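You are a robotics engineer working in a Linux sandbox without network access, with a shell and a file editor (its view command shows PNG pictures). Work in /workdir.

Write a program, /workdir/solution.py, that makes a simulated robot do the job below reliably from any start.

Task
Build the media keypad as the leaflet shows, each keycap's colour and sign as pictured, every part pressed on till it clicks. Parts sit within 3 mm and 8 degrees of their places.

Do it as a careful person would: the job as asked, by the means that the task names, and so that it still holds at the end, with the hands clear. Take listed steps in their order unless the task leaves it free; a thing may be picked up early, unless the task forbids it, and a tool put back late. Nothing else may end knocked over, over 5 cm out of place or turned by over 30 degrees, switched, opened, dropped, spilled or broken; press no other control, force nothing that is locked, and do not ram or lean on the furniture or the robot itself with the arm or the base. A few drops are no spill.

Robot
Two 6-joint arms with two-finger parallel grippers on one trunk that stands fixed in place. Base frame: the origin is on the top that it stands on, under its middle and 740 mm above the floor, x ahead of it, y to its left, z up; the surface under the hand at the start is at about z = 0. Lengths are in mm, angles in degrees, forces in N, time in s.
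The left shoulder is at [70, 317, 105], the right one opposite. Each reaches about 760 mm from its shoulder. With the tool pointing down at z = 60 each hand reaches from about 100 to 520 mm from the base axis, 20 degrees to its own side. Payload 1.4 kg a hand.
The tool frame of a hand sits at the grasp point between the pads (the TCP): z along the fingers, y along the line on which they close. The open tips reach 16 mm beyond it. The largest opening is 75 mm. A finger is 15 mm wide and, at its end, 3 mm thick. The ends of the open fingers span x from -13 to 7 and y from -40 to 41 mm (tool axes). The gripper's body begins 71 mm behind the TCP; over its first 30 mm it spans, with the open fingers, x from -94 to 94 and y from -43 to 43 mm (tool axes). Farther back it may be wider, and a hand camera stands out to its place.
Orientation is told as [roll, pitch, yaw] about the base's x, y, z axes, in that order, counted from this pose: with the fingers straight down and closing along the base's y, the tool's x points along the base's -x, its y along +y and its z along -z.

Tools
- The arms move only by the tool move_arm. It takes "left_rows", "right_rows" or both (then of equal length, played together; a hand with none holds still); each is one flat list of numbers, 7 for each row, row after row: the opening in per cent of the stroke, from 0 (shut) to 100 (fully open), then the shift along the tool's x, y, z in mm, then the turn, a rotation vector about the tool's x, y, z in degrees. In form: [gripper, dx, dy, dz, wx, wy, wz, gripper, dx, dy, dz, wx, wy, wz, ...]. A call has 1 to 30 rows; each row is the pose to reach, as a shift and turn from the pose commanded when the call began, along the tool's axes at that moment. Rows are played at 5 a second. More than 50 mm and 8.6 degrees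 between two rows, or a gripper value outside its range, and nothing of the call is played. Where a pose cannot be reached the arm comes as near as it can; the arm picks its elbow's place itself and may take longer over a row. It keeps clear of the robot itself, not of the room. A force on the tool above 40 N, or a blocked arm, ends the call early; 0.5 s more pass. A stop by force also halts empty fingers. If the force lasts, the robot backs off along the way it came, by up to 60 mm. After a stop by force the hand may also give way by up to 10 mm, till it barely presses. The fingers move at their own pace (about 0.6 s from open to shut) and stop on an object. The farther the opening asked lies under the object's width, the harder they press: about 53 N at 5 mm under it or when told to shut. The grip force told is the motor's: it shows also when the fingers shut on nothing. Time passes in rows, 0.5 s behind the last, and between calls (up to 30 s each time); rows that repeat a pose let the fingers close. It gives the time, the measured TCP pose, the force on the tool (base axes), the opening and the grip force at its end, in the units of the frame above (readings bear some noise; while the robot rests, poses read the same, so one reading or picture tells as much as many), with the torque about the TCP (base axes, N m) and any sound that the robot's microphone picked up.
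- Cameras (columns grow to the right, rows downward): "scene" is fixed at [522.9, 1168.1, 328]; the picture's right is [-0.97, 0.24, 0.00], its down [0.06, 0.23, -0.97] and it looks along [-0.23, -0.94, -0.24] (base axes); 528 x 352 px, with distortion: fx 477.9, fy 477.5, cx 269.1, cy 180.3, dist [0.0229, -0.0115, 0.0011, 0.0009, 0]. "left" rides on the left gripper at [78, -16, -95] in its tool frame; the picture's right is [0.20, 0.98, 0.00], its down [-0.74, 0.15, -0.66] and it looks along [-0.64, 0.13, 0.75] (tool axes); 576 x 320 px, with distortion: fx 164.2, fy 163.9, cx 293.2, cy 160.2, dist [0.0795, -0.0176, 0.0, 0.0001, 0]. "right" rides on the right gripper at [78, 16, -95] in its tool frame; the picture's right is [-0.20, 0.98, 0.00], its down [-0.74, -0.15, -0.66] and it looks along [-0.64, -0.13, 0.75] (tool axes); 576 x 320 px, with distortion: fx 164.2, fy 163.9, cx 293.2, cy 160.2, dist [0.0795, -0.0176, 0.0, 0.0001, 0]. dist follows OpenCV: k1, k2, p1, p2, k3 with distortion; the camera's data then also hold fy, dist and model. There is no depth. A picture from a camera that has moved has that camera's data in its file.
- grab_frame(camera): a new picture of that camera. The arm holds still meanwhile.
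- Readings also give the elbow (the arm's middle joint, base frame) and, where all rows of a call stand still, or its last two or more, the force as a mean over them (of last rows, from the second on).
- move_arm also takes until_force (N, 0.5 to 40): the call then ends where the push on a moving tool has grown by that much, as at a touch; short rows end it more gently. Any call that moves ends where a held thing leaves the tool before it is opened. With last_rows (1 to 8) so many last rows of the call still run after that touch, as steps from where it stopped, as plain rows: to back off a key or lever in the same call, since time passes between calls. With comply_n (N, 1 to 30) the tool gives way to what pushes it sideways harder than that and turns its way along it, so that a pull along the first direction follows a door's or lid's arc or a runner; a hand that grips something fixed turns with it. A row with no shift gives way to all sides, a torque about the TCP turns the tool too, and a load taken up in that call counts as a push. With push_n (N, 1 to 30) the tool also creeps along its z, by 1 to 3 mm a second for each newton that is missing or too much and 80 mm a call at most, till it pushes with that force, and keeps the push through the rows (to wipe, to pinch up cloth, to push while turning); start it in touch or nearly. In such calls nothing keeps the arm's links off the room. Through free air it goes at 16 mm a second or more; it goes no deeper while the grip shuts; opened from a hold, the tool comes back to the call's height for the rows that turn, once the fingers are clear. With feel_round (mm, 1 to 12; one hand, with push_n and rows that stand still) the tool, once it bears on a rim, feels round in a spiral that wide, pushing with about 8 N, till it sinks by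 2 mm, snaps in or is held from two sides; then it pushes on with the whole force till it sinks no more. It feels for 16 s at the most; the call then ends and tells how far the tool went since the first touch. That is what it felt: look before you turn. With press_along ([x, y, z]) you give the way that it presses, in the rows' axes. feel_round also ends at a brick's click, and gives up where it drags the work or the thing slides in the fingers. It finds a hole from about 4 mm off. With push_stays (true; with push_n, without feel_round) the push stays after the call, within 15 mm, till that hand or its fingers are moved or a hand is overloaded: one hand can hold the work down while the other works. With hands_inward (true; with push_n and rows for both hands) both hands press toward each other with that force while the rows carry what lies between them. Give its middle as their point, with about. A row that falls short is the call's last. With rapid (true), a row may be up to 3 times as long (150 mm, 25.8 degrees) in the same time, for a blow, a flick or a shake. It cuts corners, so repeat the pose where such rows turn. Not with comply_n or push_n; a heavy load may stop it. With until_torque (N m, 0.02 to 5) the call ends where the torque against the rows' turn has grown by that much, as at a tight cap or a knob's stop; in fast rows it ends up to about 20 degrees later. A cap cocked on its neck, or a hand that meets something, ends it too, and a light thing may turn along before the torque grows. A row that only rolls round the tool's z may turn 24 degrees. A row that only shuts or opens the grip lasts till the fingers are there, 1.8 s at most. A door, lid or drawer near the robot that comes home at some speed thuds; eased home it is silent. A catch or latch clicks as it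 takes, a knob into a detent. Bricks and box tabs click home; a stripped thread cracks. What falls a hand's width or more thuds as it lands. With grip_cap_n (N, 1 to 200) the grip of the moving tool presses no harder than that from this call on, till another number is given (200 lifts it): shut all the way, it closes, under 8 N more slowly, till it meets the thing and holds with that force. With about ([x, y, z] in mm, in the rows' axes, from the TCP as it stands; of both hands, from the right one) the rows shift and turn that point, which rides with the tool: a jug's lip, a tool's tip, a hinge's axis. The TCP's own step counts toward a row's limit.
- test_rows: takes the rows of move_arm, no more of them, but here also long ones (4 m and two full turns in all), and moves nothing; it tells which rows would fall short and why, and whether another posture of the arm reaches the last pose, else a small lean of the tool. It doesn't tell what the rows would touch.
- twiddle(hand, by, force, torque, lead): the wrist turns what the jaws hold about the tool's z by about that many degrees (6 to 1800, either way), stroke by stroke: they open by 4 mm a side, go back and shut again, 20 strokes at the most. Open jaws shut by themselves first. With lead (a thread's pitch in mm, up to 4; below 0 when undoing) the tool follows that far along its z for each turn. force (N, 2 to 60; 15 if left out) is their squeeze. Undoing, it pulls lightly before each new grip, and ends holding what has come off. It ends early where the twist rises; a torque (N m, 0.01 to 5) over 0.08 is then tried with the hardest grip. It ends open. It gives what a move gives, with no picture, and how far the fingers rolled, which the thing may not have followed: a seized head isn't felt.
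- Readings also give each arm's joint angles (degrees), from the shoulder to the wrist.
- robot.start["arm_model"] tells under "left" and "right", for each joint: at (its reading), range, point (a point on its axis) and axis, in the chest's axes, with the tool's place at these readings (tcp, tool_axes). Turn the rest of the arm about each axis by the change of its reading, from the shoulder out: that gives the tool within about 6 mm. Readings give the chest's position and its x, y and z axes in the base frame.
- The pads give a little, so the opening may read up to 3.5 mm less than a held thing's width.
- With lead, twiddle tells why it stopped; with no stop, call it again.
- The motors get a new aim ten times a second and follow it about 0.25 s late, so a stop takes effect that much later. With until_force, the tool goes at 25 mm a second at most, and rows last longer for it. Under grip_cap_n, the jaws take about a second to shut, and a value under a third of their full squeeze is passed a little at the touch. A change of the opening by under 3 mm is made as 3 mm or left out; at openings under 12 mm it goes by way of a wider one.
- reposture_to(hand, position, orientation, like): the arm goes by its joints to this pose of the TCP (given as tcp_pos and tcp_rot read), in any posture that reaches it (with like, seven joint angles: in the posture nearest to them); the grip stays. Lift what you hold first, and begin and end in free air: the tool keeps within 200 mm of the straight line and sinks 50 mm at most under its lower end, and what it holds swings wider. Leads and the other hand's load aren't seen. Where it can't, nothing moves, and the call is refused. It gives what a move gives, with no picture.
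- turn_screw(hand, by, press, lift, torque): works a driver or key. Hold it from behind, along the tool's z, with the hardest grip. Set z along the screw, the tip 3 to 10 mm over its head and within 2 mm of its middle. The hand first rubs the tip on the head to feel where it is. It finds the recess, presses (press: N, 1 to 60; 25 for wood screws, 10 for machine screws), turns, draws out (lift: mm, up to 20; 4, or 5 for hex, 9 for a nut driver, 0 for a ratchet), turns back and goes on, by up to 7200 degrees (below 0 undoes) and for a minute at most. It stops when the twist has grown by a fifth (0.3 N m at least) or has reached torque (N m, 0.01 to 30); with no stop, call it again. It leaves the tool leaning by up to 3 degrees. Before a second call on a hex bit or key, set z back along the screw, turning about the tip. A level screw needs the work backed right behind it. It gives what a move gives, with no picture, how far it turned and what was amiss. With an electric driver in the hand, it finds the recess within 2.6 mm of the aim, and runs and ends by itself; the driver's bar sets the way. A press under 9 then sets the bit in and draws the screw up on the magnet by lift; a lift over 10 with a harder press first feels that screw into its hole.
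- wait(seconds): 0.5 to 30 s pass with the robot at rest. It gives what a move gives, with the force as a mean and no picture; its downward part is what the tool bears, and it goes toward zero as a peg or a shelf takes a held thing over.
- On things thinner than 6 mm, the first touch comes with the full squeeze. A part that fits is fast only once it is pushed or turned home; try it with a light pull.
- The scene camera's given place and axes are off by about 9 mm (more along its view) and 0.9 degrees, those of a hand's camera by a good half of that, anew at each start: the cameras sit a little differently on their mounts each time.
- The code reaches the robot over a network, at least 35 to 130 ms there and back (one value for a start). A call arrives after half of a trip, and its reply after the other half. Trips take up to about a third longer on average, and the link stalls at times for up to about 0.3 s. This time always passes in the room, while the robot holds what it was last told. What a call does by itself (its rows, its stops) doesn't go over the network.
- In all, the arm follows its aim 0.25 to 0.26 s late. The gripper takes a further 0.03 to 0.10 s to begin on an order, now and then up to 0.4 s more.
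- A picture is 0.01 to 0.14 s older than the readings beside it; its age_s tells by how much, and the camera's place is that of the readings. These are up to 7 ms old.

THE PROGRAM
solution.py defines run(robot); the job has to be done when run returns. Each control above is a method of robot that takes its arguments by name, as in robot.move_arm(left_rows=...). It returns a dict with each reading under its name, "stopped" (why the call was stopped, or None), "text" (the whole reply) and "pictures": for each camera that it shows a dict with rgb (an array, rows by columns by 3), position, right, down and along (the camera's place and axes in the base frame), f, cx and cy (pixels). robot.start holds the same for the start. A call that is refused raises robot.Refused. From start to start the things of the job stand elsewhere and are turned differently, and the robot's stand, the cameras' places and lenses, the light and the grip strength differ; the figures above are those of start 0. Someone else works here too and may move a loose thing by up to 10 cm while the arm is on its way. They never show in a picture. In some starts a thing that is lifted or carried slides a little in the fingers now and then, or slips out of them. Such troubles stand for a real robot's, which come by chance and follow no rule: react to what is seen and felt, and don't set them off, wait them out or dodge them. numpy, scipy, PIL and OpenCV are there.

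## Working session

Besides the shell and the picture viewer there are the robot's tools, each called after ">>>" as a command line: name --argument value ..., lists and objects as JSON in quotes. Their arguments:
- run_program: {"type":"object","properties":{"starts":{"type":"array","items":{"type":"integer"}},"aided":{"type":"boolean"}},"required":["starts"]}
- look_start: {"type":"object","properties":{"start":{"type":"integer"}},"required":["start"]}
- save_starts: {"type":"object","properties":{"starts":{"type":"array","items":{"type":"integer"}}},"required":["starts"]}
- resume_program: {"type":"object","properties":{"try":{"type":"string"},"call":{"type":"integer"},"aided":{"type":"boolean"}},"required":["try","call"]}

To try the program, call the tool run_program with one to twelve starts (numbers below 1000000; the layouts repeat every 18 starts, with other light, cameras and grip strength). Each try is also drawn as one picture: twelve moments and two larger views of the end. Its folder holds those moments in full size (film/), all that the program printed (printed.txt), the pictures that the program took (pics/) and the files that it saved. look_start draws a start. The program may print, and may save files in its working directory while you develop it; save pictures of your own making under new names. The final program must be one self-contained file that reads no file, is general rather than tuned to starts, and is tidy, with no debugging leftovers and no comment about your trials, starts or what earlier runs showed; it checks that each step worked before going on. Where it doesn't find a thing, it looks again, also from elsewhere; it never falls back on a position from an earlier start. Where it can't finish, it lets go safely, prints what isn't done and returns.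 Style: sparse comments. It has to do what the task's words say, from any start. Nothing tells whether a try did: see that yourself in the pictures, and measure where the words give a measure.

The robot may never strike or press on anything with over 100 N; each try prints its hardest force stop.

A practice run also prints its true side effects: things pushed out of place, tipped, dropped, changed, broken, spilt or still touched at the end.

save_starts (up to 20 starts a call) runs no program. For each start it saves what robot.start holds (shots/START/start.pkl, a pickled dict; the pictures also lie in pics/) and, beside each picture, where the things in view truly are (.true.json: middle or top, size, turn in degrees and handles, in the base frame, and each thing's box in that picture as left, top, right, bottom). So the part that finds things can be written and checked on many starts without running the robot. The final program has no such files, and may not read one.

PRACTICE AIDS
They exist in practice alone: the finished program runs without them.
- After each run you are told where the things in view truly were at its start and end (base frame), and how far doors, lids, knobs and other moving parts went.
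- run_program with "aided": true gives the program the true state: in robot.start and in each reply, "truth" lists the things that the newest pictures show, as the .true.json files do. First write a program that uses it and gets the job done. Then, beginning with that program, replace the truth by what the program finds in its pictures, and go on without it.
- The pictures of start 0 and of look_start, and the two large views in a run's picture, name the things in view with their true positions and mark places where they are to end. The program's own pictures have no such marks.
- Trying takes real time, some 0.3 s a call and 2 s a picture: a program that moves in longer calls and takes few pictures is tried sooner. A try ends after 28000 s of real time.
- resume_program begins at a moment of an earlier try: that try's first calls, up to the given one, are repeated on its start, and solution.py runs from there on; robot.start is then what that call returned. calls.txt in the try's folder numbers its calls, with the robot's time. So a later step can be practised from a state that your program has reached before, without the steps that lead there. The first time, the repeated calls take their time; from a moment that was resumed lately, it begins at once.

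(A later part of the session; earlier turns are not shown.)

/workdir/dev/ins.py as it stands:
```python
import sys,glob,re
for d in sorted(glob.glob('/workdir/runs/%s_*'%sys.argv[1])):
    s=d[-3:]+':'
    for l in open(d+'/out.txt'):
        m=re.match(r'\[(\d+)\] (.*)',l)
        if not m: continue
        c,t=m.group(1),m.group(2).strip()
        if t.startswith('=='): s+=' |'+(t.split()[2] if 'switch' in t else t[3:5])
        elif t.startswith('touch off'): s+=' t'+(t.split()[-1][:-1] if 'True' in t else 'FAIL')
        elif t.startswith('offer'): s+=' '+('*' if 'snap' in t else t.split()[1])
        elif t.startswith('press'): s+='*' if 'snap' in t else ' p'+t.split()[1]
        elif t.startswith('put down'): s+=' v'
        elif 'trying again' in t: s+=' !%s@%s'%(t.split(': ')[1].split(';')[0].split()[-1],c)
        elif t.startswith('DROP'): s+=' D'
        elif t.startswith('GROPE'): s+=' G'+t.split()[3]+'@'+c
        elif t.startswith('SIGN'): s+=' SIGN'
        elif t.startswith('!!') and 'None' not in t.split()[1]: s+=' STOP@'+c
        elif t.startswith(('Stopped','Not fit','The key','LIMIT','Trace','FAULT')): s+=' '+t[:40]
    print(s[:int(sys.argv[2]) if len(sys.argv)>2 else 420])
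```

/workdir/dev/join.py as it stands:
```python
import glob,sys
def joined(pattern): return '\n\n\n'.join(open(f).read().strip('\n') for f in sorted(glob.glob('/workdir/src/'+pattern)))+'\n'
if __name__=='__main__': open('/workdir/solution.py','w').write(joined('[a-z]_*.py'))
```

```bash
cd /workdir && python dev/ins.py 066 1200
```

```text
336: |1 t-0.6 D !out@44 !was@54 G0.0@61 t-0.4 1.4* |2 t0.6 D !out@142 v t0.1 0.8* |3 v t0.0 0.9* |4 !something@282 v t-0.7 D !out@334 v t0.1 0.9* |5 v tFAIL tFAIL tFAIL v G14.8@494 v t-1.0 0.9* |6 v t0.1 D !out@587 v t-0.4 0.8* The keypad is built.
337: |1 t-1.2 1.8* |2 t-1.1 D !out@82 v t-1.8 0.9* |3 t-0.9 D !out@186 v t-2.0 1.0* |4 v t-1.6 1.4* |5 v t-1.7 D !out@358 v t-1.5 0.7* |6 v t-2.2 D !out@475 t0.4 0.5* The keypad is built.
338: |1 v t-0.9 0.7* |2 t-1.1 D !out@111 !was@117 G0.0@124 t-0.2 1.1* |3 v tFAIL !way@232 v G19.4@253 v t-1.4 D !out@284 t-1.0 1.2* |4 v t-0.2 5.9 0.4* |5 v t-1.4 D !out@446 !was@454 G20.2@461 v STOP@484 !out@484 STOP@498 !nothing@500 v t-1.2 1.0* |6 !was@575 v t-0.9 D !out@626 v t-1.9 1.3* The keypad is built.
339: |1 t-0.8 2.6* |2 v t-1.2 D !out@105 v !way@123 STOP@124 v !out@127 v t-1.3 1.0* |3 v t-1.7 1.8* |4 v t-0.5 D !out@319 !was@328 G0.0@336 STOP@348 !nothing@349 v t-1.7 1.3* |5 !way@446 v !was@467 G16.6@473 v v t-2.0 D !out@530 !was@538 G14.6@546 v t-1.7 0.7* |6 t-1.4 D !out@624 !was@630 G0.0@636 t-1.1 6.3 6.4 6.2 6.3 6.1 5.9 6.3 6.0 5.9 6.4 v !nothing@774 v t-1.3 0.6* The keypad is built.
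340: |1 v t-0.8 0.8* |2 t0.3 D !out@104 v STOP@119 !out@119 v t-0.6 0.6* |3 t-0.6 D !out@209 v t-1.2 0.9* |4 v t1.2 0.8* |5 v t-0.6 D !out@384* |6 v t-0.6 D !out@455 v t-0.9 0.9* The keypad is built.
341: |1 t-1.2 2.7* |2 t-0.1 D !out@97 v t-0.0 1.0* |3 v STOP@166 !out@166 v t0.3 1.0* |4 v t-0.5 D !out@280 v !was@310 G0.0@319 t-0.8 1.2* |5 v STOP@374 !out@374 t-0.0 D !out@404 !was@414 G0.0@421 v t0.1 1.2* |6 !nothing@537 !was@550 G19.7@556 v STOP@576 !nothing@577 v t0.0 D !out@623 v !was@651 G0.0@660 t-0.0 0.3* The keypad is built.
```

```bash
cd /workdir && for s in 340:105:122 341:150:170 341:362:378 338:470:502 339:340:351; do IFS=: read r a b <<<"$s"; echo "--- $r"; awk -v a=$a -v b=$b '{if (match($0,/^\[([0-9]+)\]/)) {n=substr($0,2,RLENGTH-2)+0; if(n>=a&&n<=b) print substr($0,1,260)}}' runs/066_start$r/out.txt; done
```

```text
--- 340
[106]    track case [0.1 -0.8 0.2 -0.3] c 0.10
[106]   examine [276.9 295.8 21.5] y40 t17 m0.47 fl(16.8, False) lean1 moved 15.1 key sw[259 286 19] y-51 t0; key sw[275 299 22] y129 t20;
[110]    track case [-0.7 0.5 0.0 -0.0] c 0.10
[110]   examine [276.0 295.4 23.0] y42 t18 m0.43 fl(16.8, False) lean1 moved 1.8 key sw[259 286 19] y-51 t0; key sw[275 299 22] y129 t20;
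[111]   grasp c0.9 p-7 sk1 o25 cov30 drop 2.8 r217
[113]      settled tip [-1.0 -0.3 8.4] F1
[114]   feel -0.9 F4
[115]      settled tip [-0.5 -0.6 -3.8] F-1
[115]   grip err [-1.8 0.2 -0.3] dz 0.0
[117]    hold step [-0.3 -0.5 -0.0] [-0.2 0.6 0.9] at [3.1 -0.7 16.5] w 14.5 sure False
[118]   put down at [361 190] tilt hand 14 part 1
[119]    !! stopped in row 10 (left hand): the held thing left the tool; the commanded pose is now the measured one None F [-0.8 -0.4 0.0] w 0.0
[119] switch 2: it slipped out; trying again
[122]   examine [309.1 212.7 8.4] y-151 t79 m0.60 fl(0, False) lean0 moved 40.9 
--- 341
[152]    track holder [0.7 -1.6 0.0 -0.3] c 0.05
[152]   examine [542.7 609.1 8.6] y16 t0 m0.72 fl(0, False) lean0 moved 2.3 key sw[544 611 8] y108 t0;
[152]   grasp c8.7 p45 sk0 o25 cov28 drop 1.8 r567
[157]   feel 1.5 F6
[160]   grip err [2.0 -0.6 0.1] dz -1.5
[162]    hold step [3.5 -0.2 -3.2] [0.1 -0.0 0.2] at [6.2 -0.4 9.5] w 14.7 sure True
[163]   put down at [322 483] tilt hand 39 part 4
[166]    !! stopped in row 4 (left hand): the held thing left the tool; the commanded pose is now the measured one None F [0.4 0.7 1.0] w 0.0
[166] switch 3: it slipped out; trying again
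[170]   examine [272.3 449.2 8.8] y-55 t78 m0.76 fl(0, False) lean0 moved 58.9 
--- 341
[363]   feel 0.8 F4
[368]   grip err [-1.0 0.2 -0.6] dz 1.1
[370]    hold step [1.9 0.1 -1.6] [0.1 -0.1 0.0] at [8.9 0.1 11.7] w 14.6 sure True
[371]   put down at [337 460] tilt hand 40 part 0
[374]    !! stopped in row 4 (left hand): the held thing left the tool; the commanded pose is now the measured one None F [0.9 -0.8 1.0] w 0.0
[374] switch 5: it slipped out; trying again
[378]   examine [328.6 452.7 8.2] y28 t0 m0.74 fl(0, False) lean0 moved 11.0 key sw[329 453 8] y-62 t0;
--- 338
[474]   examine [203.7 192.1 12.3] y50 t0 m0.60 fl(4.0, False) lean0 moved 1.3 white [208 192 9] y-132 t0;
[475]   grasp c0.4 p0 sk0 o25 cov28 drop 5.8 r181
[478]   feel -0.9 F4
[481]   grip err [-0.2 0.7 -0.5] dz 0.5
[483]    hold step [1.0 0.2 -0.0] [0.1 -0.1 -1.2] at [3.1 0.4 16.8] w 15.5 sure True
[484]    !! stopped in row 3 (left hand): the held thing left the tool; the commanded pose is now the measured one None F [0.8 -0.4 0.3] w 0.0
[484] switch 5: it slipped out; trying again
[489]   examine [203.3 190.4 12.3] y53 t0 m0.48 fl(4.0, False) lean0 moved 5.3 white [207 193 9] y-131 t0;
[490]   grasp c0.5 p0 sk0 o25 cov28 drop 5.8 r180
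[494]   feel -0.8 F6
[497]   grip err [-0.0 -0.4 -0.5] dz 0.5
[498]    !! stopped in row 5 (left hand): the held thing left the tool; the commanded pose is now the measured one None F [0.1 1.0 3.9] w 4.9
[500] switch 5: the fingers shut on nothing; trying again
--- 339
[341]   examine [160.5 138.5 12.4] y52 t0 m0.55 fl(4.0, False) lean0 moved 4.5 white [180 142 9] y-130 t0;
[342]   grasp c0.5 p0 sk0 o25 cov28 drop 5.9 r189
[345]   feel 0.2 F8
[347]   grip err [0.2 0.5 -0.4] dz 0.4
[348]    !! stopped in row 5 (left hand): the held thing left the tool; the commanded pose is now the measured one None F [-0.6 0.2 2.8] w 0.8
[349] switch 4: the fingers shut on nothing; trying again
```

```bash
cd /workdir && cat dev/calls.py; python dev/calls.py 066_start340 108 120
```

```text
import sys; import view as V, numpy as np
np.set_printoptions(precision=1,suppress=True,linewidth=200)
L=V.load(sys.argv[1])['log']
for c in range(int(sys.argv[2]),int(sys.argv[3])+1):
    n,k,o=L[c-1]
    if n!='move_arm': print(c,n); continue
    r=np.array(k['left_rows']).reshape(-1,7)
    print(c,len(r),r[-1],{a:b for a,b in k.items() if a!='left_rows'} or '','pos',o['left_tcp_pos'],'q',np.array(o['left_joint angles'])[[0,1,3,4,5,6]],'F',o.get('left_mean force') or o['left_force'],o.get('stopped') or '',o.get('heard') or '')
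108 9 [ 74.7   9.5   3.8  -0.3   0.1  17.6 -43.7] {'grip_cap_n': 25} pos [273.8, 299.1, 66.5] q [ -8.1   3.4 116.4  67.2  87.3  31.4] F [-1.4, -0.4, -0.1]  
109 2 [74.7  0.4  2.  18.5  0.1  0.4 -0.4] {'grip_cap_n': 25} pos [273.4, 299.8, 52.7] q [ -8.3   4.1 118.9  64.   87.2  31.6] F [0.1, -0.3, 0.6]  
110 grab_frame
111 test_rows
112 3 [33.1 -1.1 -0.8  0.1 -0.3  0.1  0.4] {'grip_cap_n': 25} pos [273.0, 299.4, 50.0] q [ -8.3   4.8 118.9  63.8  87.1  31.5] F [-0.54, -0.63, 0.16]  
113 1 [33.1  2.8  0.6 -3.  -0.3 -1.2 -0.6] {'grip_cap_n': 25} pos [272.5, 298.6, 51.7] q [ -8.1   4.  119.2  63.8  87.2  32.1] F [1.3, 0.6, 0.7]  
114 8 [33.1 -3.7 -1.1 24.7 -0.3  0.5 -0. ] {'grip_cap_n': 25} pos [274.2, 298.5, 33.0] q [ -8.    5.5 122.   59.1  87.4  32.7] F [0.92, 0.84, 4.33]  
115 4 [ 33.1  -2.1  -2.2 -16.9   0.8  -1.3   0.1] {'grip_cap_n': 25} pos [273.0, 298.7, 39.4] q [ -8.    5.  121.1  60.8  87.5  32.7] F [-0.39, 0.24, -1.08]  
116 5 [ 0.   1.5  1.3  3.6 -0.3  0.7  0. ] {'grip_cap_n': 25} pos [273.6, 299.2, 39.8] q [ -8.1   4.9 121.   60.8  87.6  32.6] F [0.04, 0.4, 0.01]  
117 grab_frame
118 3 [  0.    0.8  -1.5 -37.5   0.4  -0.7   0. ] {'grip_cap_n': 25} pos [277.0, 299.9, 73.1] q [ -8.1   3.3 114.8  68.6  87.5  32.5] F [-0.3, -0.2, -0.8]  
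119 12 [   0.     5.1 -133.4    3.4    2.8  -19.4   61.5] {'grip_cap_n': 25} pos [347.1, 219.4, 70.1] q [ 15.5   7.3 108.5  54.3  90.9   4.4] F [-0.8, -0.4, 0.0] stopped in row 10 (left hand): the held thing left the tool; the commanded pose is now the measured one 
120 3 [74.7  1.8 -1.   4.  -1.4 11.4  1.4] {'grip_cap_n': 25} pos [343.5, 219.7, 66.6] q [15.9 17.  98.5 65.8 91.1  4. ] F [-2.2, 1.0, -1.3]  
```

```bash
cd /workdir && python dev/join.py && wc solution.py && awk 'length>120' solution.py | head; python -m pyflakes solution.py 2>/dev/null | head; cp solution.py dev/final_067.py; cp -r src dev/src_067; head -30 solution.py; tail -8 solution.py; grep -n '#' solution.py
```

```text
  2277  14299 116814 solution.py
"""Builds the media keypad with the left arm.

The things are found by matching drawn models with the pictures. The case and the holder serve to gauge the arm.
Each part is then picked, laid down for a better grasp if need be, and pressed into its place till it clicks.
Lengths are in mm, angles in degrees; poses are 4 x 4 matrices in the base frame.
"""
import copy
import heapq
import itertools
import math

import cv2
import numpy as np
from scipy.spatial.transform import Rotation

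X, Y, Z = np.eye(3)


def turn(vector):
    """Rotation matrix of a rotation vector in degrees."""
    return cv2.Rodrigues(np.radians(np.asarray(vector, float)))[0]


def turn_vector(R):
    sine = np.array([R[2, 1] - R[1, 2], R[0, 2] - R[2, 0], R[1, 0] - R[0, 1]]) / 2
    cosine = (R[0, 0] + R[1, 1] + R[2, 2] - 1) / 2
    if cosine < -0.99:
        return Rotation.from_matrix(R[:3, :3]).as_rotvec(degrees=True)
    return unit(sine) * math.degrees(math.atan2(norm(sine), cosine))

            print(f"Stopped: {stuck}.")
        self.withdraw()
        missing = [site.name for site in SITES if site not in self.survey.seated]
        print("Not fitted: " + ", ".join(missing) if missing else "The keypad is built.")


def run(robot):
    Job(robot).work()
559:        # In glaring light, orange loses the red that the camera cannot record.
932:            self.stay(2)  # A nearly straight arm is slow to come to rest.
950:        # The pads meet things a little beyond the fingers' visible ends.
966:        # The hand's shadow lies unevenly on a held keycap, so its faces take their colours from the picture.
2005:        # The full squeeze can shoot a switch out of the fingertips by its tapered top.
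```

>>> run_program --starts '[342,343,344,345,346,347,348]'

```text
start 342: the program ran to its end; ended at 981 s after 665 calls; force stops 0; side effects: none; picture: runs/067_start342/film.png
truly, at the start (base frame, mm): keypad case middle [353.0, 346.0, 14.0], turned -33.0 degrees; key switch middle [571.0, 353.0, 8.0], turned 78.0 degrees; key switch middle [542.0, 387.0, 8.0], turned 105.0 degrees; key switch middle [605.0, 435.0, 8.0], turned -139.0 degrees; key switch middle [525.0, 589.0, 8.0], turned 51.0 degrees; key switch middle [492.0, 561.0, 8.0], turned 102.0 degrees; key switch middle [478.0, 353.0, 8.0], turned -20.0 degrees; blue keycap middle [154.0, 168.0, 9.0], turned -128.0 degrees; green keycap middle [221.0, 176.0, 9.0], turned -128.0 degrees; purple keycap middle [124.0, 130.0, 9.0], turned -128.0 degrees; yellow keycap middle [162.0, 100.0, 9.0], turned -128.0 degrees; red keycap middle [183.0, 206.0, 9.0], turned -128.0 degrees; white keycap middle [192.0, 138.0, 9.0], turned -128.0 degrees; display module middle [374.0, 455.0, 10.0], turned 66.0 degrees; copper knob middle [112.0, 76.0, 12.0], turned -128.0 degrees; switch holder middle [495.0, 467.0, 6.0], turned -135.0 degrees
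truly, at the end (base frame, mm): keypad case middle [332.0, 394.0, 14.0], turned -35.0 degrees; key switch middle [287.0, 403.0, 19.0], turned 55.0 degrees; key switch middle [324.0, 423.0, 19.0], turned 55.0 degrees; key switch middle [318.0, 381.0, 19.0], turned 145.0 degrees; key switch middle [303.0, 392.0, 19.0], turned -35.0 degrees; key switch middle [340.0, 412.0, 19.0], turned 55.0 degrees; key switch middle [309.0, 434.0, 19.0], turned -35.0 degrees; blue keycap middle [309.0, 434.0, 28.0], turned -36.0 degrees; green keycap middle [324.0, 423.0, 28.0], turned -36.0 degrees; purple keycap middle [340.0, 412.0, 28.0], turned -35.0 degrees; yellow keycap middle [287.0, 403.0, 28.0], turned -36.0 degrees; red keycap middle [303.0, 392.0, 28.0], turned -36.0 degrees; white keycap middle [318.0, 381.0, 28.0], turned -35.0 degrees; display module middle [375.0, 389.0, 19.0], turned -35.0 degrees; copper knob middle [352.0, 356.0, 25.0], turned -18.0 degrees; switch holder middle [495.0, 466.0, 6.0], turned -135.0 degrees
green keycap: something on the case is in the way; trying again
The keypad is built.

start 343: the program ran to its end; ended at 1100 s after 703 calls; force stops 0; side effects: none; picture: runs/067_start343/film.png
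truly, at the start (base frame, mm): keypad case middle [388.0, 297.0, 14.0], turned 105.0 degrees; key switch middle [597.0, 411.0, 8.0], turned 98.0 degrees; key switch middle [552.0, 433.0, 8.0], turned -30.0 degrees; key switch middle [582.0, 460.0, 8.0], turned 105.0 degrees; key switch middle [558.0, 572.0, 14.0], turned -144.0 degrees; key switch middle [501.0, 374.0, 8.0], turned -177.0 degrees; key switch middle [480.0, 515.0, 14.0], turned -144.0 degrees; blue keycap middle [192.0, 200.0, 9.0], turned -119.0 degrees; green keycap middle [257.0, 219.0, 9.0], turned -119.0 degrees; purple keycap middle [169.0, 158.0, 9.0], turned -119.0 degrees; yellow keycap middle [211.0, 135.0, 9.0], turned -119.0 degrees; red keycap middle [215.0, 242.0, 9.0], turned -119.0 degrees; white keycap middle [234.0, 177.0, 9.0], turned -119.0 degrees; display module middle [406.0, 448.0, 10.0], turned 93.0 degrees; copper knob middle [166.0, 102.0, 12.0], turned -119.0 degrees; switch holder middle [512.0, 509.0, 6.0], turned -144.0 degrees
truly, at the end (base frame, mm): keypad case middle [388.0, 298.0, 14.0], turned 105.0 degrees; key switch middle [413.0, 280.0, 19.0], turned 16.0 degrees; key switch middle [371.0, 289.0, 19.0], turned -165.0 degrees; key switch middle [418.0, 262.0, 19.0], turned 15.0 degrees; key switch middle [408.0, 299.0, 19.0], turned 105.0 degrees; blue keycap middle [381.0, 252.0, 28.0], turned 106.0 degrees; green keycap middle [376.0, 271.0, 28.0], turned 105.0 degrees; purple keycap middle [371.0, 289.0, 28.0], turned 104.0 degrees; yellow keycap middle [418.0, 262.0, 28.0], turned 105.0 degrees; red keycap middle [413.0, 280.0, 28.0], turned 105.0 degrees; white keycap middle [408.0, 299.0, 28.0], turned 104.0 degrees; display module middle [359.0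, 329.0, 19.0], turned 105.0 degrees; copper knob middle [398.0, 339.0, 25.0], turned -107.0 degrees; switch holder middle [525.0, 517.0, 6.0], turned -145.0 degrees; keypad leaflet middle [527.0, 92.0, 133.0], turned -121.0 degrees; keycap tray middle [202.0, 167.0, 5.0], turned -119.0 degrees
switch 6: the fingers shut on nothing; trying again
The keypad is built.

start 344: the program ran to its end; ended at 1090 s after 670 calls; force stops 0; side effects: none; picture: runs/067_start344/film.png
truly, at the start (base frame, mm): keypad case middle [306.0, 279.0, 14.0], turned -62.0 degrees; key switch middle [593.0, 529.0, 10.0], turned 90.0 degrees; key switch middle [552.0, 367.0, 8.0], turned -100.0 degrees; key switch middle [646.0, 482.0, 8.0], turned 175.0 degrees; key switch middle [522.0, 588.0, 8.0], turned -16.0 degrees; key switch middle [466.0, 549.0, 8.0], turned -47.0 degrees; key switch middle [377.0, 445.0, 8.0], turned 166.0 degrees; blue keycap middle [160.0, 180.0, 9.0], turned -139.0 degrees; green keycap middle [228.0, 176.0, 9.0], turned -139.0 degrees; purple keycap middle [124.0, 149.0, 9.0], turned -139.0 degrees; yellow keycap middle [155.0, 113.0, 9.0], turned -139.0 degrees; red keycap middle [196.0, 212.0, 9.0], turned -139.0 degrees; white keycap middle [191.0, 144.0, 9.0], turned -139.0 degrees; display module middle [425.0, 495.0, 6.0], turned 136.0 degrees; copper knob middle [102.0, 98.0, 12.0], turned -139.0 degrees; switch holder middle [495.0, 467.0, 6.0], turned -135.0 degrees
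truly, at the end (base frame, mm): keypad case middle [306.0, 279.0, 14.0], turned -63.0 degrees; key switch middle [278.0, 291.0, 19.0], turned 27.0 degrees; key switch middle [321.0, 291.0, 19.0], turned -153.0 degrees; key switch middle [287.0, 274.0, 19.0], turned 118.0 degrees; key switch middle [270.0, 307.0, 19.0], turned -153.0 degrees; key switch middle [312.0, 308.0, 19.0], turned 28.0 degrees; key switch middle [303.0, 325.0, 19.0], turned 27.0 degrees; blue keycap middle [303.0, 325.0, 28.0], turned -63.0 degrees; green keycap middle [312.0, 308.0, 28.0], turned -63.0 degrees; purple keycap middle [321.0, 291.0, 28.0], turned -62.0 degrees; yellow keycap middle [270.0, 307.0, 28.0], turned -62.0 degrees; red keycap middle [278.0, 291.0, 28.0], turned -63.0 degrees; white keycap middle [287.0, 274.0, 28.0], turned -64.0 degrees; display module middle [341.0, 254.0, 19.0], turned -63.0 degrees; copper knob middle [306.0, 236.0, 25.0], turned -144.0 degrees; keypad leaflet middle [458.0, 100.0, 133.0], turned -126.0 degrees
The keypad is built.

start 345: the program ran to its end; ended at 1124 s after 734 calls; force stops 0; side effects: none; picture: runs/067_start345/film.png
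truly, at the start (base frame, mm): keypad case middle [367.0, 286.0, 14.0], turned 161.0 degrees; key switch middle [589.0, 421.0, 8.0], turned 160.0 degrees; key switch middle [645.0, 431.0, 8.0], turned 26.0 degrees; key switch middle [604.0, 486.0, 8.0], turned 38.0 degrees; key switch middle [411.0, 482.0, 8.0], turned 132.0 degrees; key switch middle [458.0, 525.0, 8.0], turned 112.0 degrees; key switch middle [462.0, 468.0, 14.0], turned -135.0 degrees; blue keycap middle [126.0, 191.0, 9.0], turned -130.0 degrees; green keycap middle [193.0, 198.0, 9.0], turned -130.0 degrees; purple keycap middle [95.0, 154.0, 9.0], turned -130.0 degrees; yellow keycap middle [132.0, 124.0, 9.0], turned -130.0 degrees; red keycap middle [156.0, 228.0, 9.0], turned -130.0 degrees; white keycap middle [163.0, 161.0, 9.0], turned -130.0 degrees; display module middle [533.0, 529.0, 14.0], turned 32.0 degrees; copper knob middle [82.0, 100.0, 12.0], turned -130.0 degrees; switch holder middle [495.0, 467.0, 6.0], turned -135.0 degrees
truly, at the end (base frame, mm): keypad case middle [367.0, 286.0, 14.0], turned 161.0 degrees; key switch middle [412.0, 291.0, 19.0], turned 162.0 degrees; key switch middle [376.0, 303.0, 19.0], turned -18.0 degrees; key switch middle [394.0, 297.0, 19.0], turned -18.0 degrees; key switch middle [364.0, 267.0, 19.0], turned -19.0 degrees; blue keycap middle [400.0, 254.0, 28.0], turned 160.0 degrees; green keycap middle [382.0, 261.0, 28.0], turned 161.0 degrees; purple keycap middle [364.0, 267.0, 28.0], turned 161.0 degrees; yellow keycap middle [412.0, 291.0, 28.0], turned 161.0 degrees; red keycap middle [394.0, 297.0, 28.0], turned 161.0 degrees; white keycap middle [376.0, 303.0, 28.0], turned 161.0 degrees; display module middle [325.0,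 279.0, 20.0], turned 162.0 degrees; copper knob middle [337.0, 317.0, 25.0], turned -135.0 degrees; keypad leaflet middle [488.0, 116.0, 133.0], turned -136.0 degrees; switch holder middle [498.0, 468.0, 6.0], turned -135.0 degrees; keycap tray middle [128.0, 158.0, 5.0], turned -129.0 degrees
The keypad is built.

start 346: the program ran to its end; ended at 1255 s after 806 calls; force stops 0; side effects: none; picture: runs/067_start346/film.png
truly, at the start (base frame, mm): keypad case middle [433.0, 318.0, 14.0], turned -57.0 degrees; key switch middle [658.0, 478.0, 8.0], turned -139.0 degrees; key switch middle [640.0, 510.0, 8.0], turned -58.0 degrees; key switch middle [609.0, 444.0, 8.0], turned -111.0 degrees; key switch middle [564.0, 588.0, 14.0], turned -134.0 degrees; key switch middle [482.0, 390.0, 8.0], turned 12.0 degrees; key switch middle [548.0, 425.0, 8.0], turned -75.0 degrees; blue keycap middle [211.0, 234.0, 9.0], turned -129.0 degrees; green keycap middle [278.0, 241.0, 9.0], turned -129.0 degrees; purple keycap middle [181.0, 197.0, 9.0], turned -129.0 degrees; yellow keycap middle [218.0, 166.0, 9.0], turned -129.0 degrees; red keycap middle [241.0, 271.0, 9.0], turned -129.0 degrees; white keycap middle [248.0, 203.0, 9.0], turned -129.0 degrees; display module middle [429.0, 501.0, 10.0], turned -72.0 degrees; copper knob middle [167.0, 143.0, 12.0], turned -129.0 degrees; keycap tray middle [214.0, 200.0, 5.0], turned -129.0 degrees
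truly, at the end (base frame, mm): keypad case middle [433.0, 319.0, 14.0], turned -56.0 degrees; key switch middle [447.0, 332.0, 19.0], turned 124.0 degrees; key switch middle [436.0, 348.0, 19.0], turned -147.0 degrees; key switch middle [394.0, 343.0, 19.0], turned -147.0 degrees; key switch middle [404.0, 327.0, 19.0], turned 124.0 degrees; key switch middle [425.0, 364.0, 19.0], turned -146.0 degrees; key switch middle [415.0, 311.0, 19.0], turned 123.0 degrees; blue keycap middle [425.0, 364.0, 28.0], turned -56.0 degrees; green keycap middle [436.0, 348.0, 28.0], turned -57.0 degrees; purple keycap middle [447.0, 332.0, 28.0], turned -57.0 degrees; yellow keycap middle [394.0, 343.0, 28.0], turned -57.0 degrees; red keycap middle [404.0, 327.0, 28.0], turned -57.0 degrees; white keycap middle [415.0, 311.0, 28.0], turned -57.0 degrees; display module middle [471.0, 298.0, 20.0], turned -54.0 degrees; copper knob middle [437.0, 276.0, 25.0], turned -117.0 degrees; keypad leaflet middle [552.0, 135.0, 133.0], turned -137.0 degrees
switch 2: the fingers shut on nothing; trying again
switch 4: it slipped out; trying again
switch 4: a finger met something; trying again
The keypad is built.

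start 347: the program ran to its end; ended at 1095 s after 662 calls; force stops 0; side effects: none; picture: runs/067_start347/film.png
truly, at the start (base frame, mm): keypad case middle [298.0, 308.0, 14.0], turned 125.0 degrees; key switch middle [593.0, 388.0, 8.0], turned -156.0 degrees; key switch middle [541.0, 404.0, 8.0], turned 54.0 degrees; key switch middle [607.0, 448.0, 8.0], turned -172.0 degrees; key switch middle [547.0, 574.0, 14.0], turned -123.0 degrees; key switch middle [432.0, 497.0, 8.0], turned 142.0 degrees; key switch middle [480.0, 537.0, 8.0], turned -132.0 degrees; blue keycap middle [160.0, 191.0, 9.0], turned -130.0 degrees; green keycap middle [228.0, 197.0, 9.0], turned -130.0 degrees; purple keycap middle [129.0, 155.0, 9.0], turned -130.0 degrees; yellow keycap middle [165.0, 124.0, 9.0], turned -130.0 degrees; red keycap middle [191.0, 228.0, 9.0], turned -130.0 degrees; white keycap middle [197.0, 160.0, 9.0], turned -130.0 degrees; display module middle [430.0, 373.0, 6.0], turned 166.0 degrees; copper knob middle [115.0, 101.0, 12.0], turned -130.0 degrees; keypad leaflet middle [490.0, 58.0, 133.0], turned -124.0 degrees
truly, at the end (base frame, mm): keypad case middle [298.0, 308.0, 14.0], turned 124.0 degrees; key switch middle [337.0, 284.0, 19.0], turned 125.0 degrees; key switch middle [285.0, 294.0, 19.0], turned 34.0 degrees; key switch middle [327.0, 300.0, 19.0], turned 124.0 degrees; key switch middle [316.0, 316.0, 19.0], turned 124.0 degrees; blue keycap middle [306.0, 263.0, 28.0], turned 122.0 degrees; green keycap middle [295.0, 278.0, 28.0], turned 123.0 degrees; purple keycap middle [285.0, 294.0, 28.0], turned 124.0 degrees; yellow keycap middle [337.0, 284.0, 28.0], turned 123.0 degrees; red keycap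 middle [327.0, 300.0, 28.0], turned 124.0 degrees; white keycap middle [316.0, 316.0, 28.0], turned 123.0 degrees; display module middle [260.0, 328.0, 19.0], turned 124.0 degrees; copper knob middle [293.0, 351.0, 25.0], turned -111.0 degrees; keycap tray middle [163.0, 157.0, 5.0], turned -130.0 degrees; switch holder middle [530.0, 496.0, 6.0], turned -124.0 degrees; keypad leaflet middle [490.0, 58.0, 133.0], turned -124.0 degrees
switch 6: it slipped out; trying again
The keypad is built.

start 348: the program ran to its end; ended at 918 s after 602 calls; force stops 0; side effects: none; picture: runs/067_start348/film.png
truly, at the start (base frame, mm): keypad case middle [329.0, 291.0, 14.0], turned 2.0 degrees; key switch middle [567.0, 394.0, 8.0], turned 135.0 degrees; key switch middle [612.0, 485.0, 8.0], turned -89.0 degrees; key switch middle [557.0, 431.0, 8.0], turned -12.0 degrees; key switch middle [394.0, 401.0, 8.0], turned -92.0 degrees; key switch middle [445.0, 515.0, 8.0], turned -132.0 degrees; key switch middle [462.0, 468.0, 14.0], turned -135.0 degrees; blue keycap middle [153.0, 188.0, 9.0], turned -145.0 degrees; green keycap middle [220.0, 176.0, 9.0], turned -145.0 degrees; purple keycap middle [114.0, 160.0, 9.0], turned -145.0 degrees; yellow keycap middle [141.0, 121.0, 9.0], turned -145.0 degrees; red keycap middle [192.0, 216.0, 9.0], turned -145.0 degrees; white keycap middle [181.0, 149.0, 9.0], turned -145.0 degrees; display module middle [510.0, 589.0, 10.0], turned 55.0 degrees; copper knob middle [87.0, 112.0, 12.0], turned -145.0 degrees; keypad leaflet middle [458.0, 34.0, 133.0], turned -142.0 degrees
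truly, at the end (base frame, mm): keypad case middle [329.0, 290.0, 14.0], turned 2.0 degrees; key switch middle [287.0, 308.0, 19.0], turned 3.0 degrees; key switch middle [325.0, 309.0, 19.0], turned -88.0 degrees; key switch middle [306.0, 309.0, 19.0], turned -89.0 degrees; blue keycap middle [287.0, 308.0, 28.0], turned 2.0 degrees; green keycap middle [306.0, 309.0, 28.0], turned 2.0 degrees; purple keycap middle [325.0, 309.0, 28.0], turned 1.0 degrees; yellow keycap middle [288.0, 270.0, 28.0], turned 2.0 degrees; red keycap middle [307.0, 271.0, 28.0], turned 3.0 degrees; white keycap middle [326.0, 271.0, 28.0], turned 2.0 degrees; display module middle [367.0, 312.0, 19.0], turned 3.0 degrees; copper knob middle [368.0, 272.0, 25.0], turned -154.0 degrees; keypad leaflet middle [458.0, 34.0, 133.0], turned -142.0 degrees; switch holder middle [495.0, 467.0, 6.0], turned -135.0 degrees; keycap tray middle [147.0, 155.0, 5.0], turned -145.0 degrees; yellow polishing cloth middle [766.0, 380.0, 18.0], its own corners [[804.0, 313.0, 1.0], [874.0, 362.0, 7.0], [690.0, 423.0, 1.0], [671.0, 297.0, 1.0]], 29% lying open
The keypad is built.
```

View /workdir/runs/067_start342/film.png

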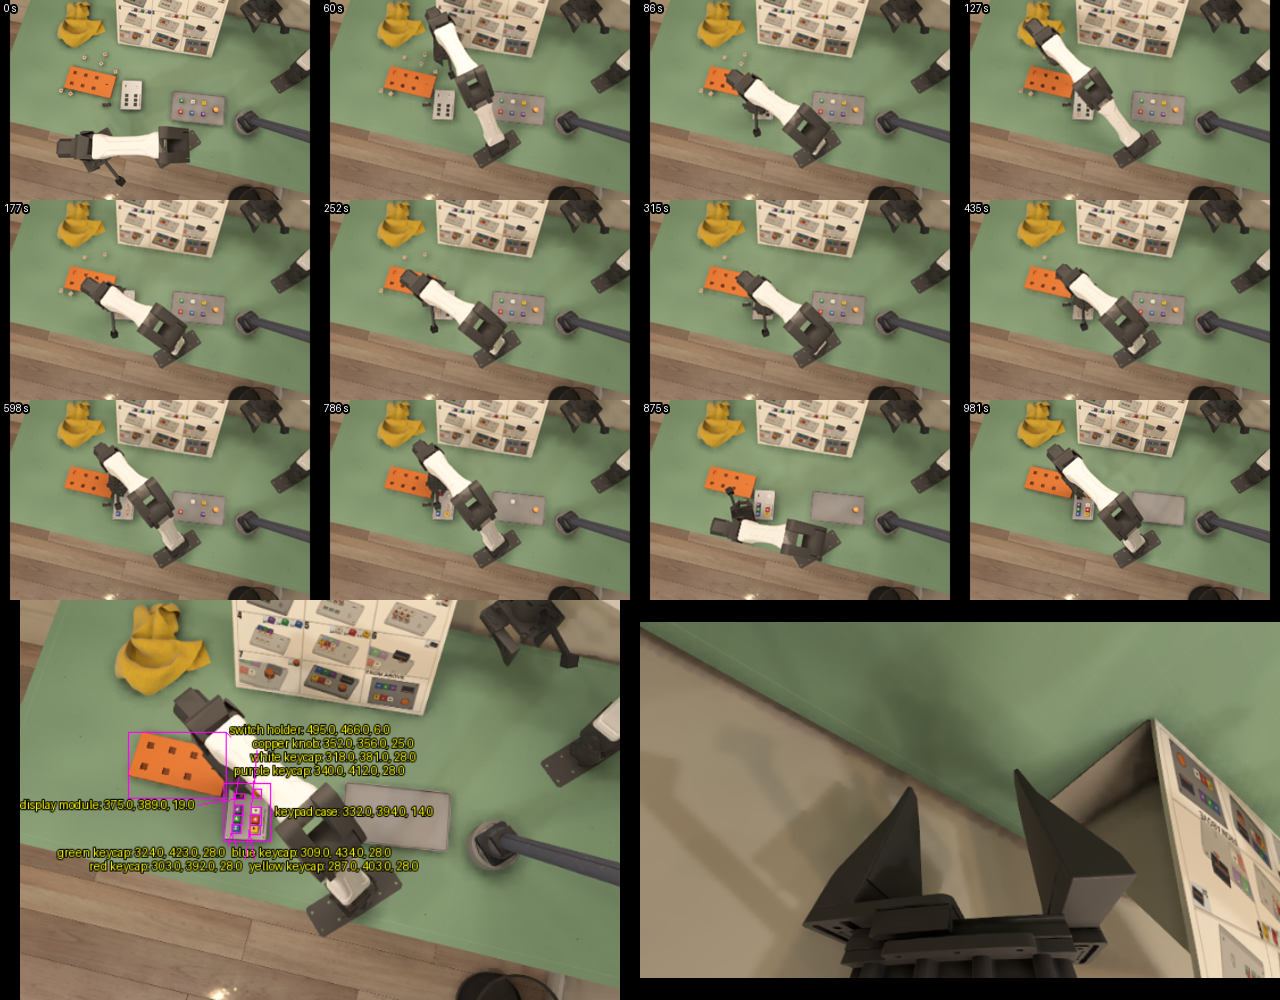

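```bash
cd /workdir && ls runs/067_start342 && cat dev/pp.py && grep -n "" runs/067_start342/calls.txt | sed -n '1,5p' | cut -c1-300; ls runs/067_start342/pics | wc -l
```

```text
calls.txt
film
film.png
pics
printed.txt
solution.py
import sys,cv2,numpy as np
run=sys.argv[1]; ns=sys.argv[2].split(','); k=float(sys.argv[3]) if len(sys.argv)>3 else 2.6
box=[int(v) for v in sys.argv[4].split(',')] if len(sys.argv)>4 else (90,240,190,390)
ims=[]
for n in ns:
    im=cv2.imread(f'/workdir/runs/{run}/pics/{int(n):03d}_left.png')[::-1,::-1][box[0]:box[1],box[2]:box[3]]
    im=cv2.resize(im,None,fx=k,fy=k,interpolation=cv2.INTER_CUBIC); cv2.putText(im,n,(5,20),0,0.7,(0,255,255),2); ims.append(im)
c=max(1,1600//ims[0].shape[1])
while len(ims)%c: ims.append(ims[0]*0)
cv2.imwrite('/workdir/dev/v.png',np.vstack([np.hstack(ims[i:i+c]) for i in range(0,len(ims),c)]))
1:1 5.8 s move_arm
2:2 5.8 s grab_frame
3:3 9.8 s move_arm
4:4 9.8 s grab_frame
5:5 15.4 s move_arm
170
```

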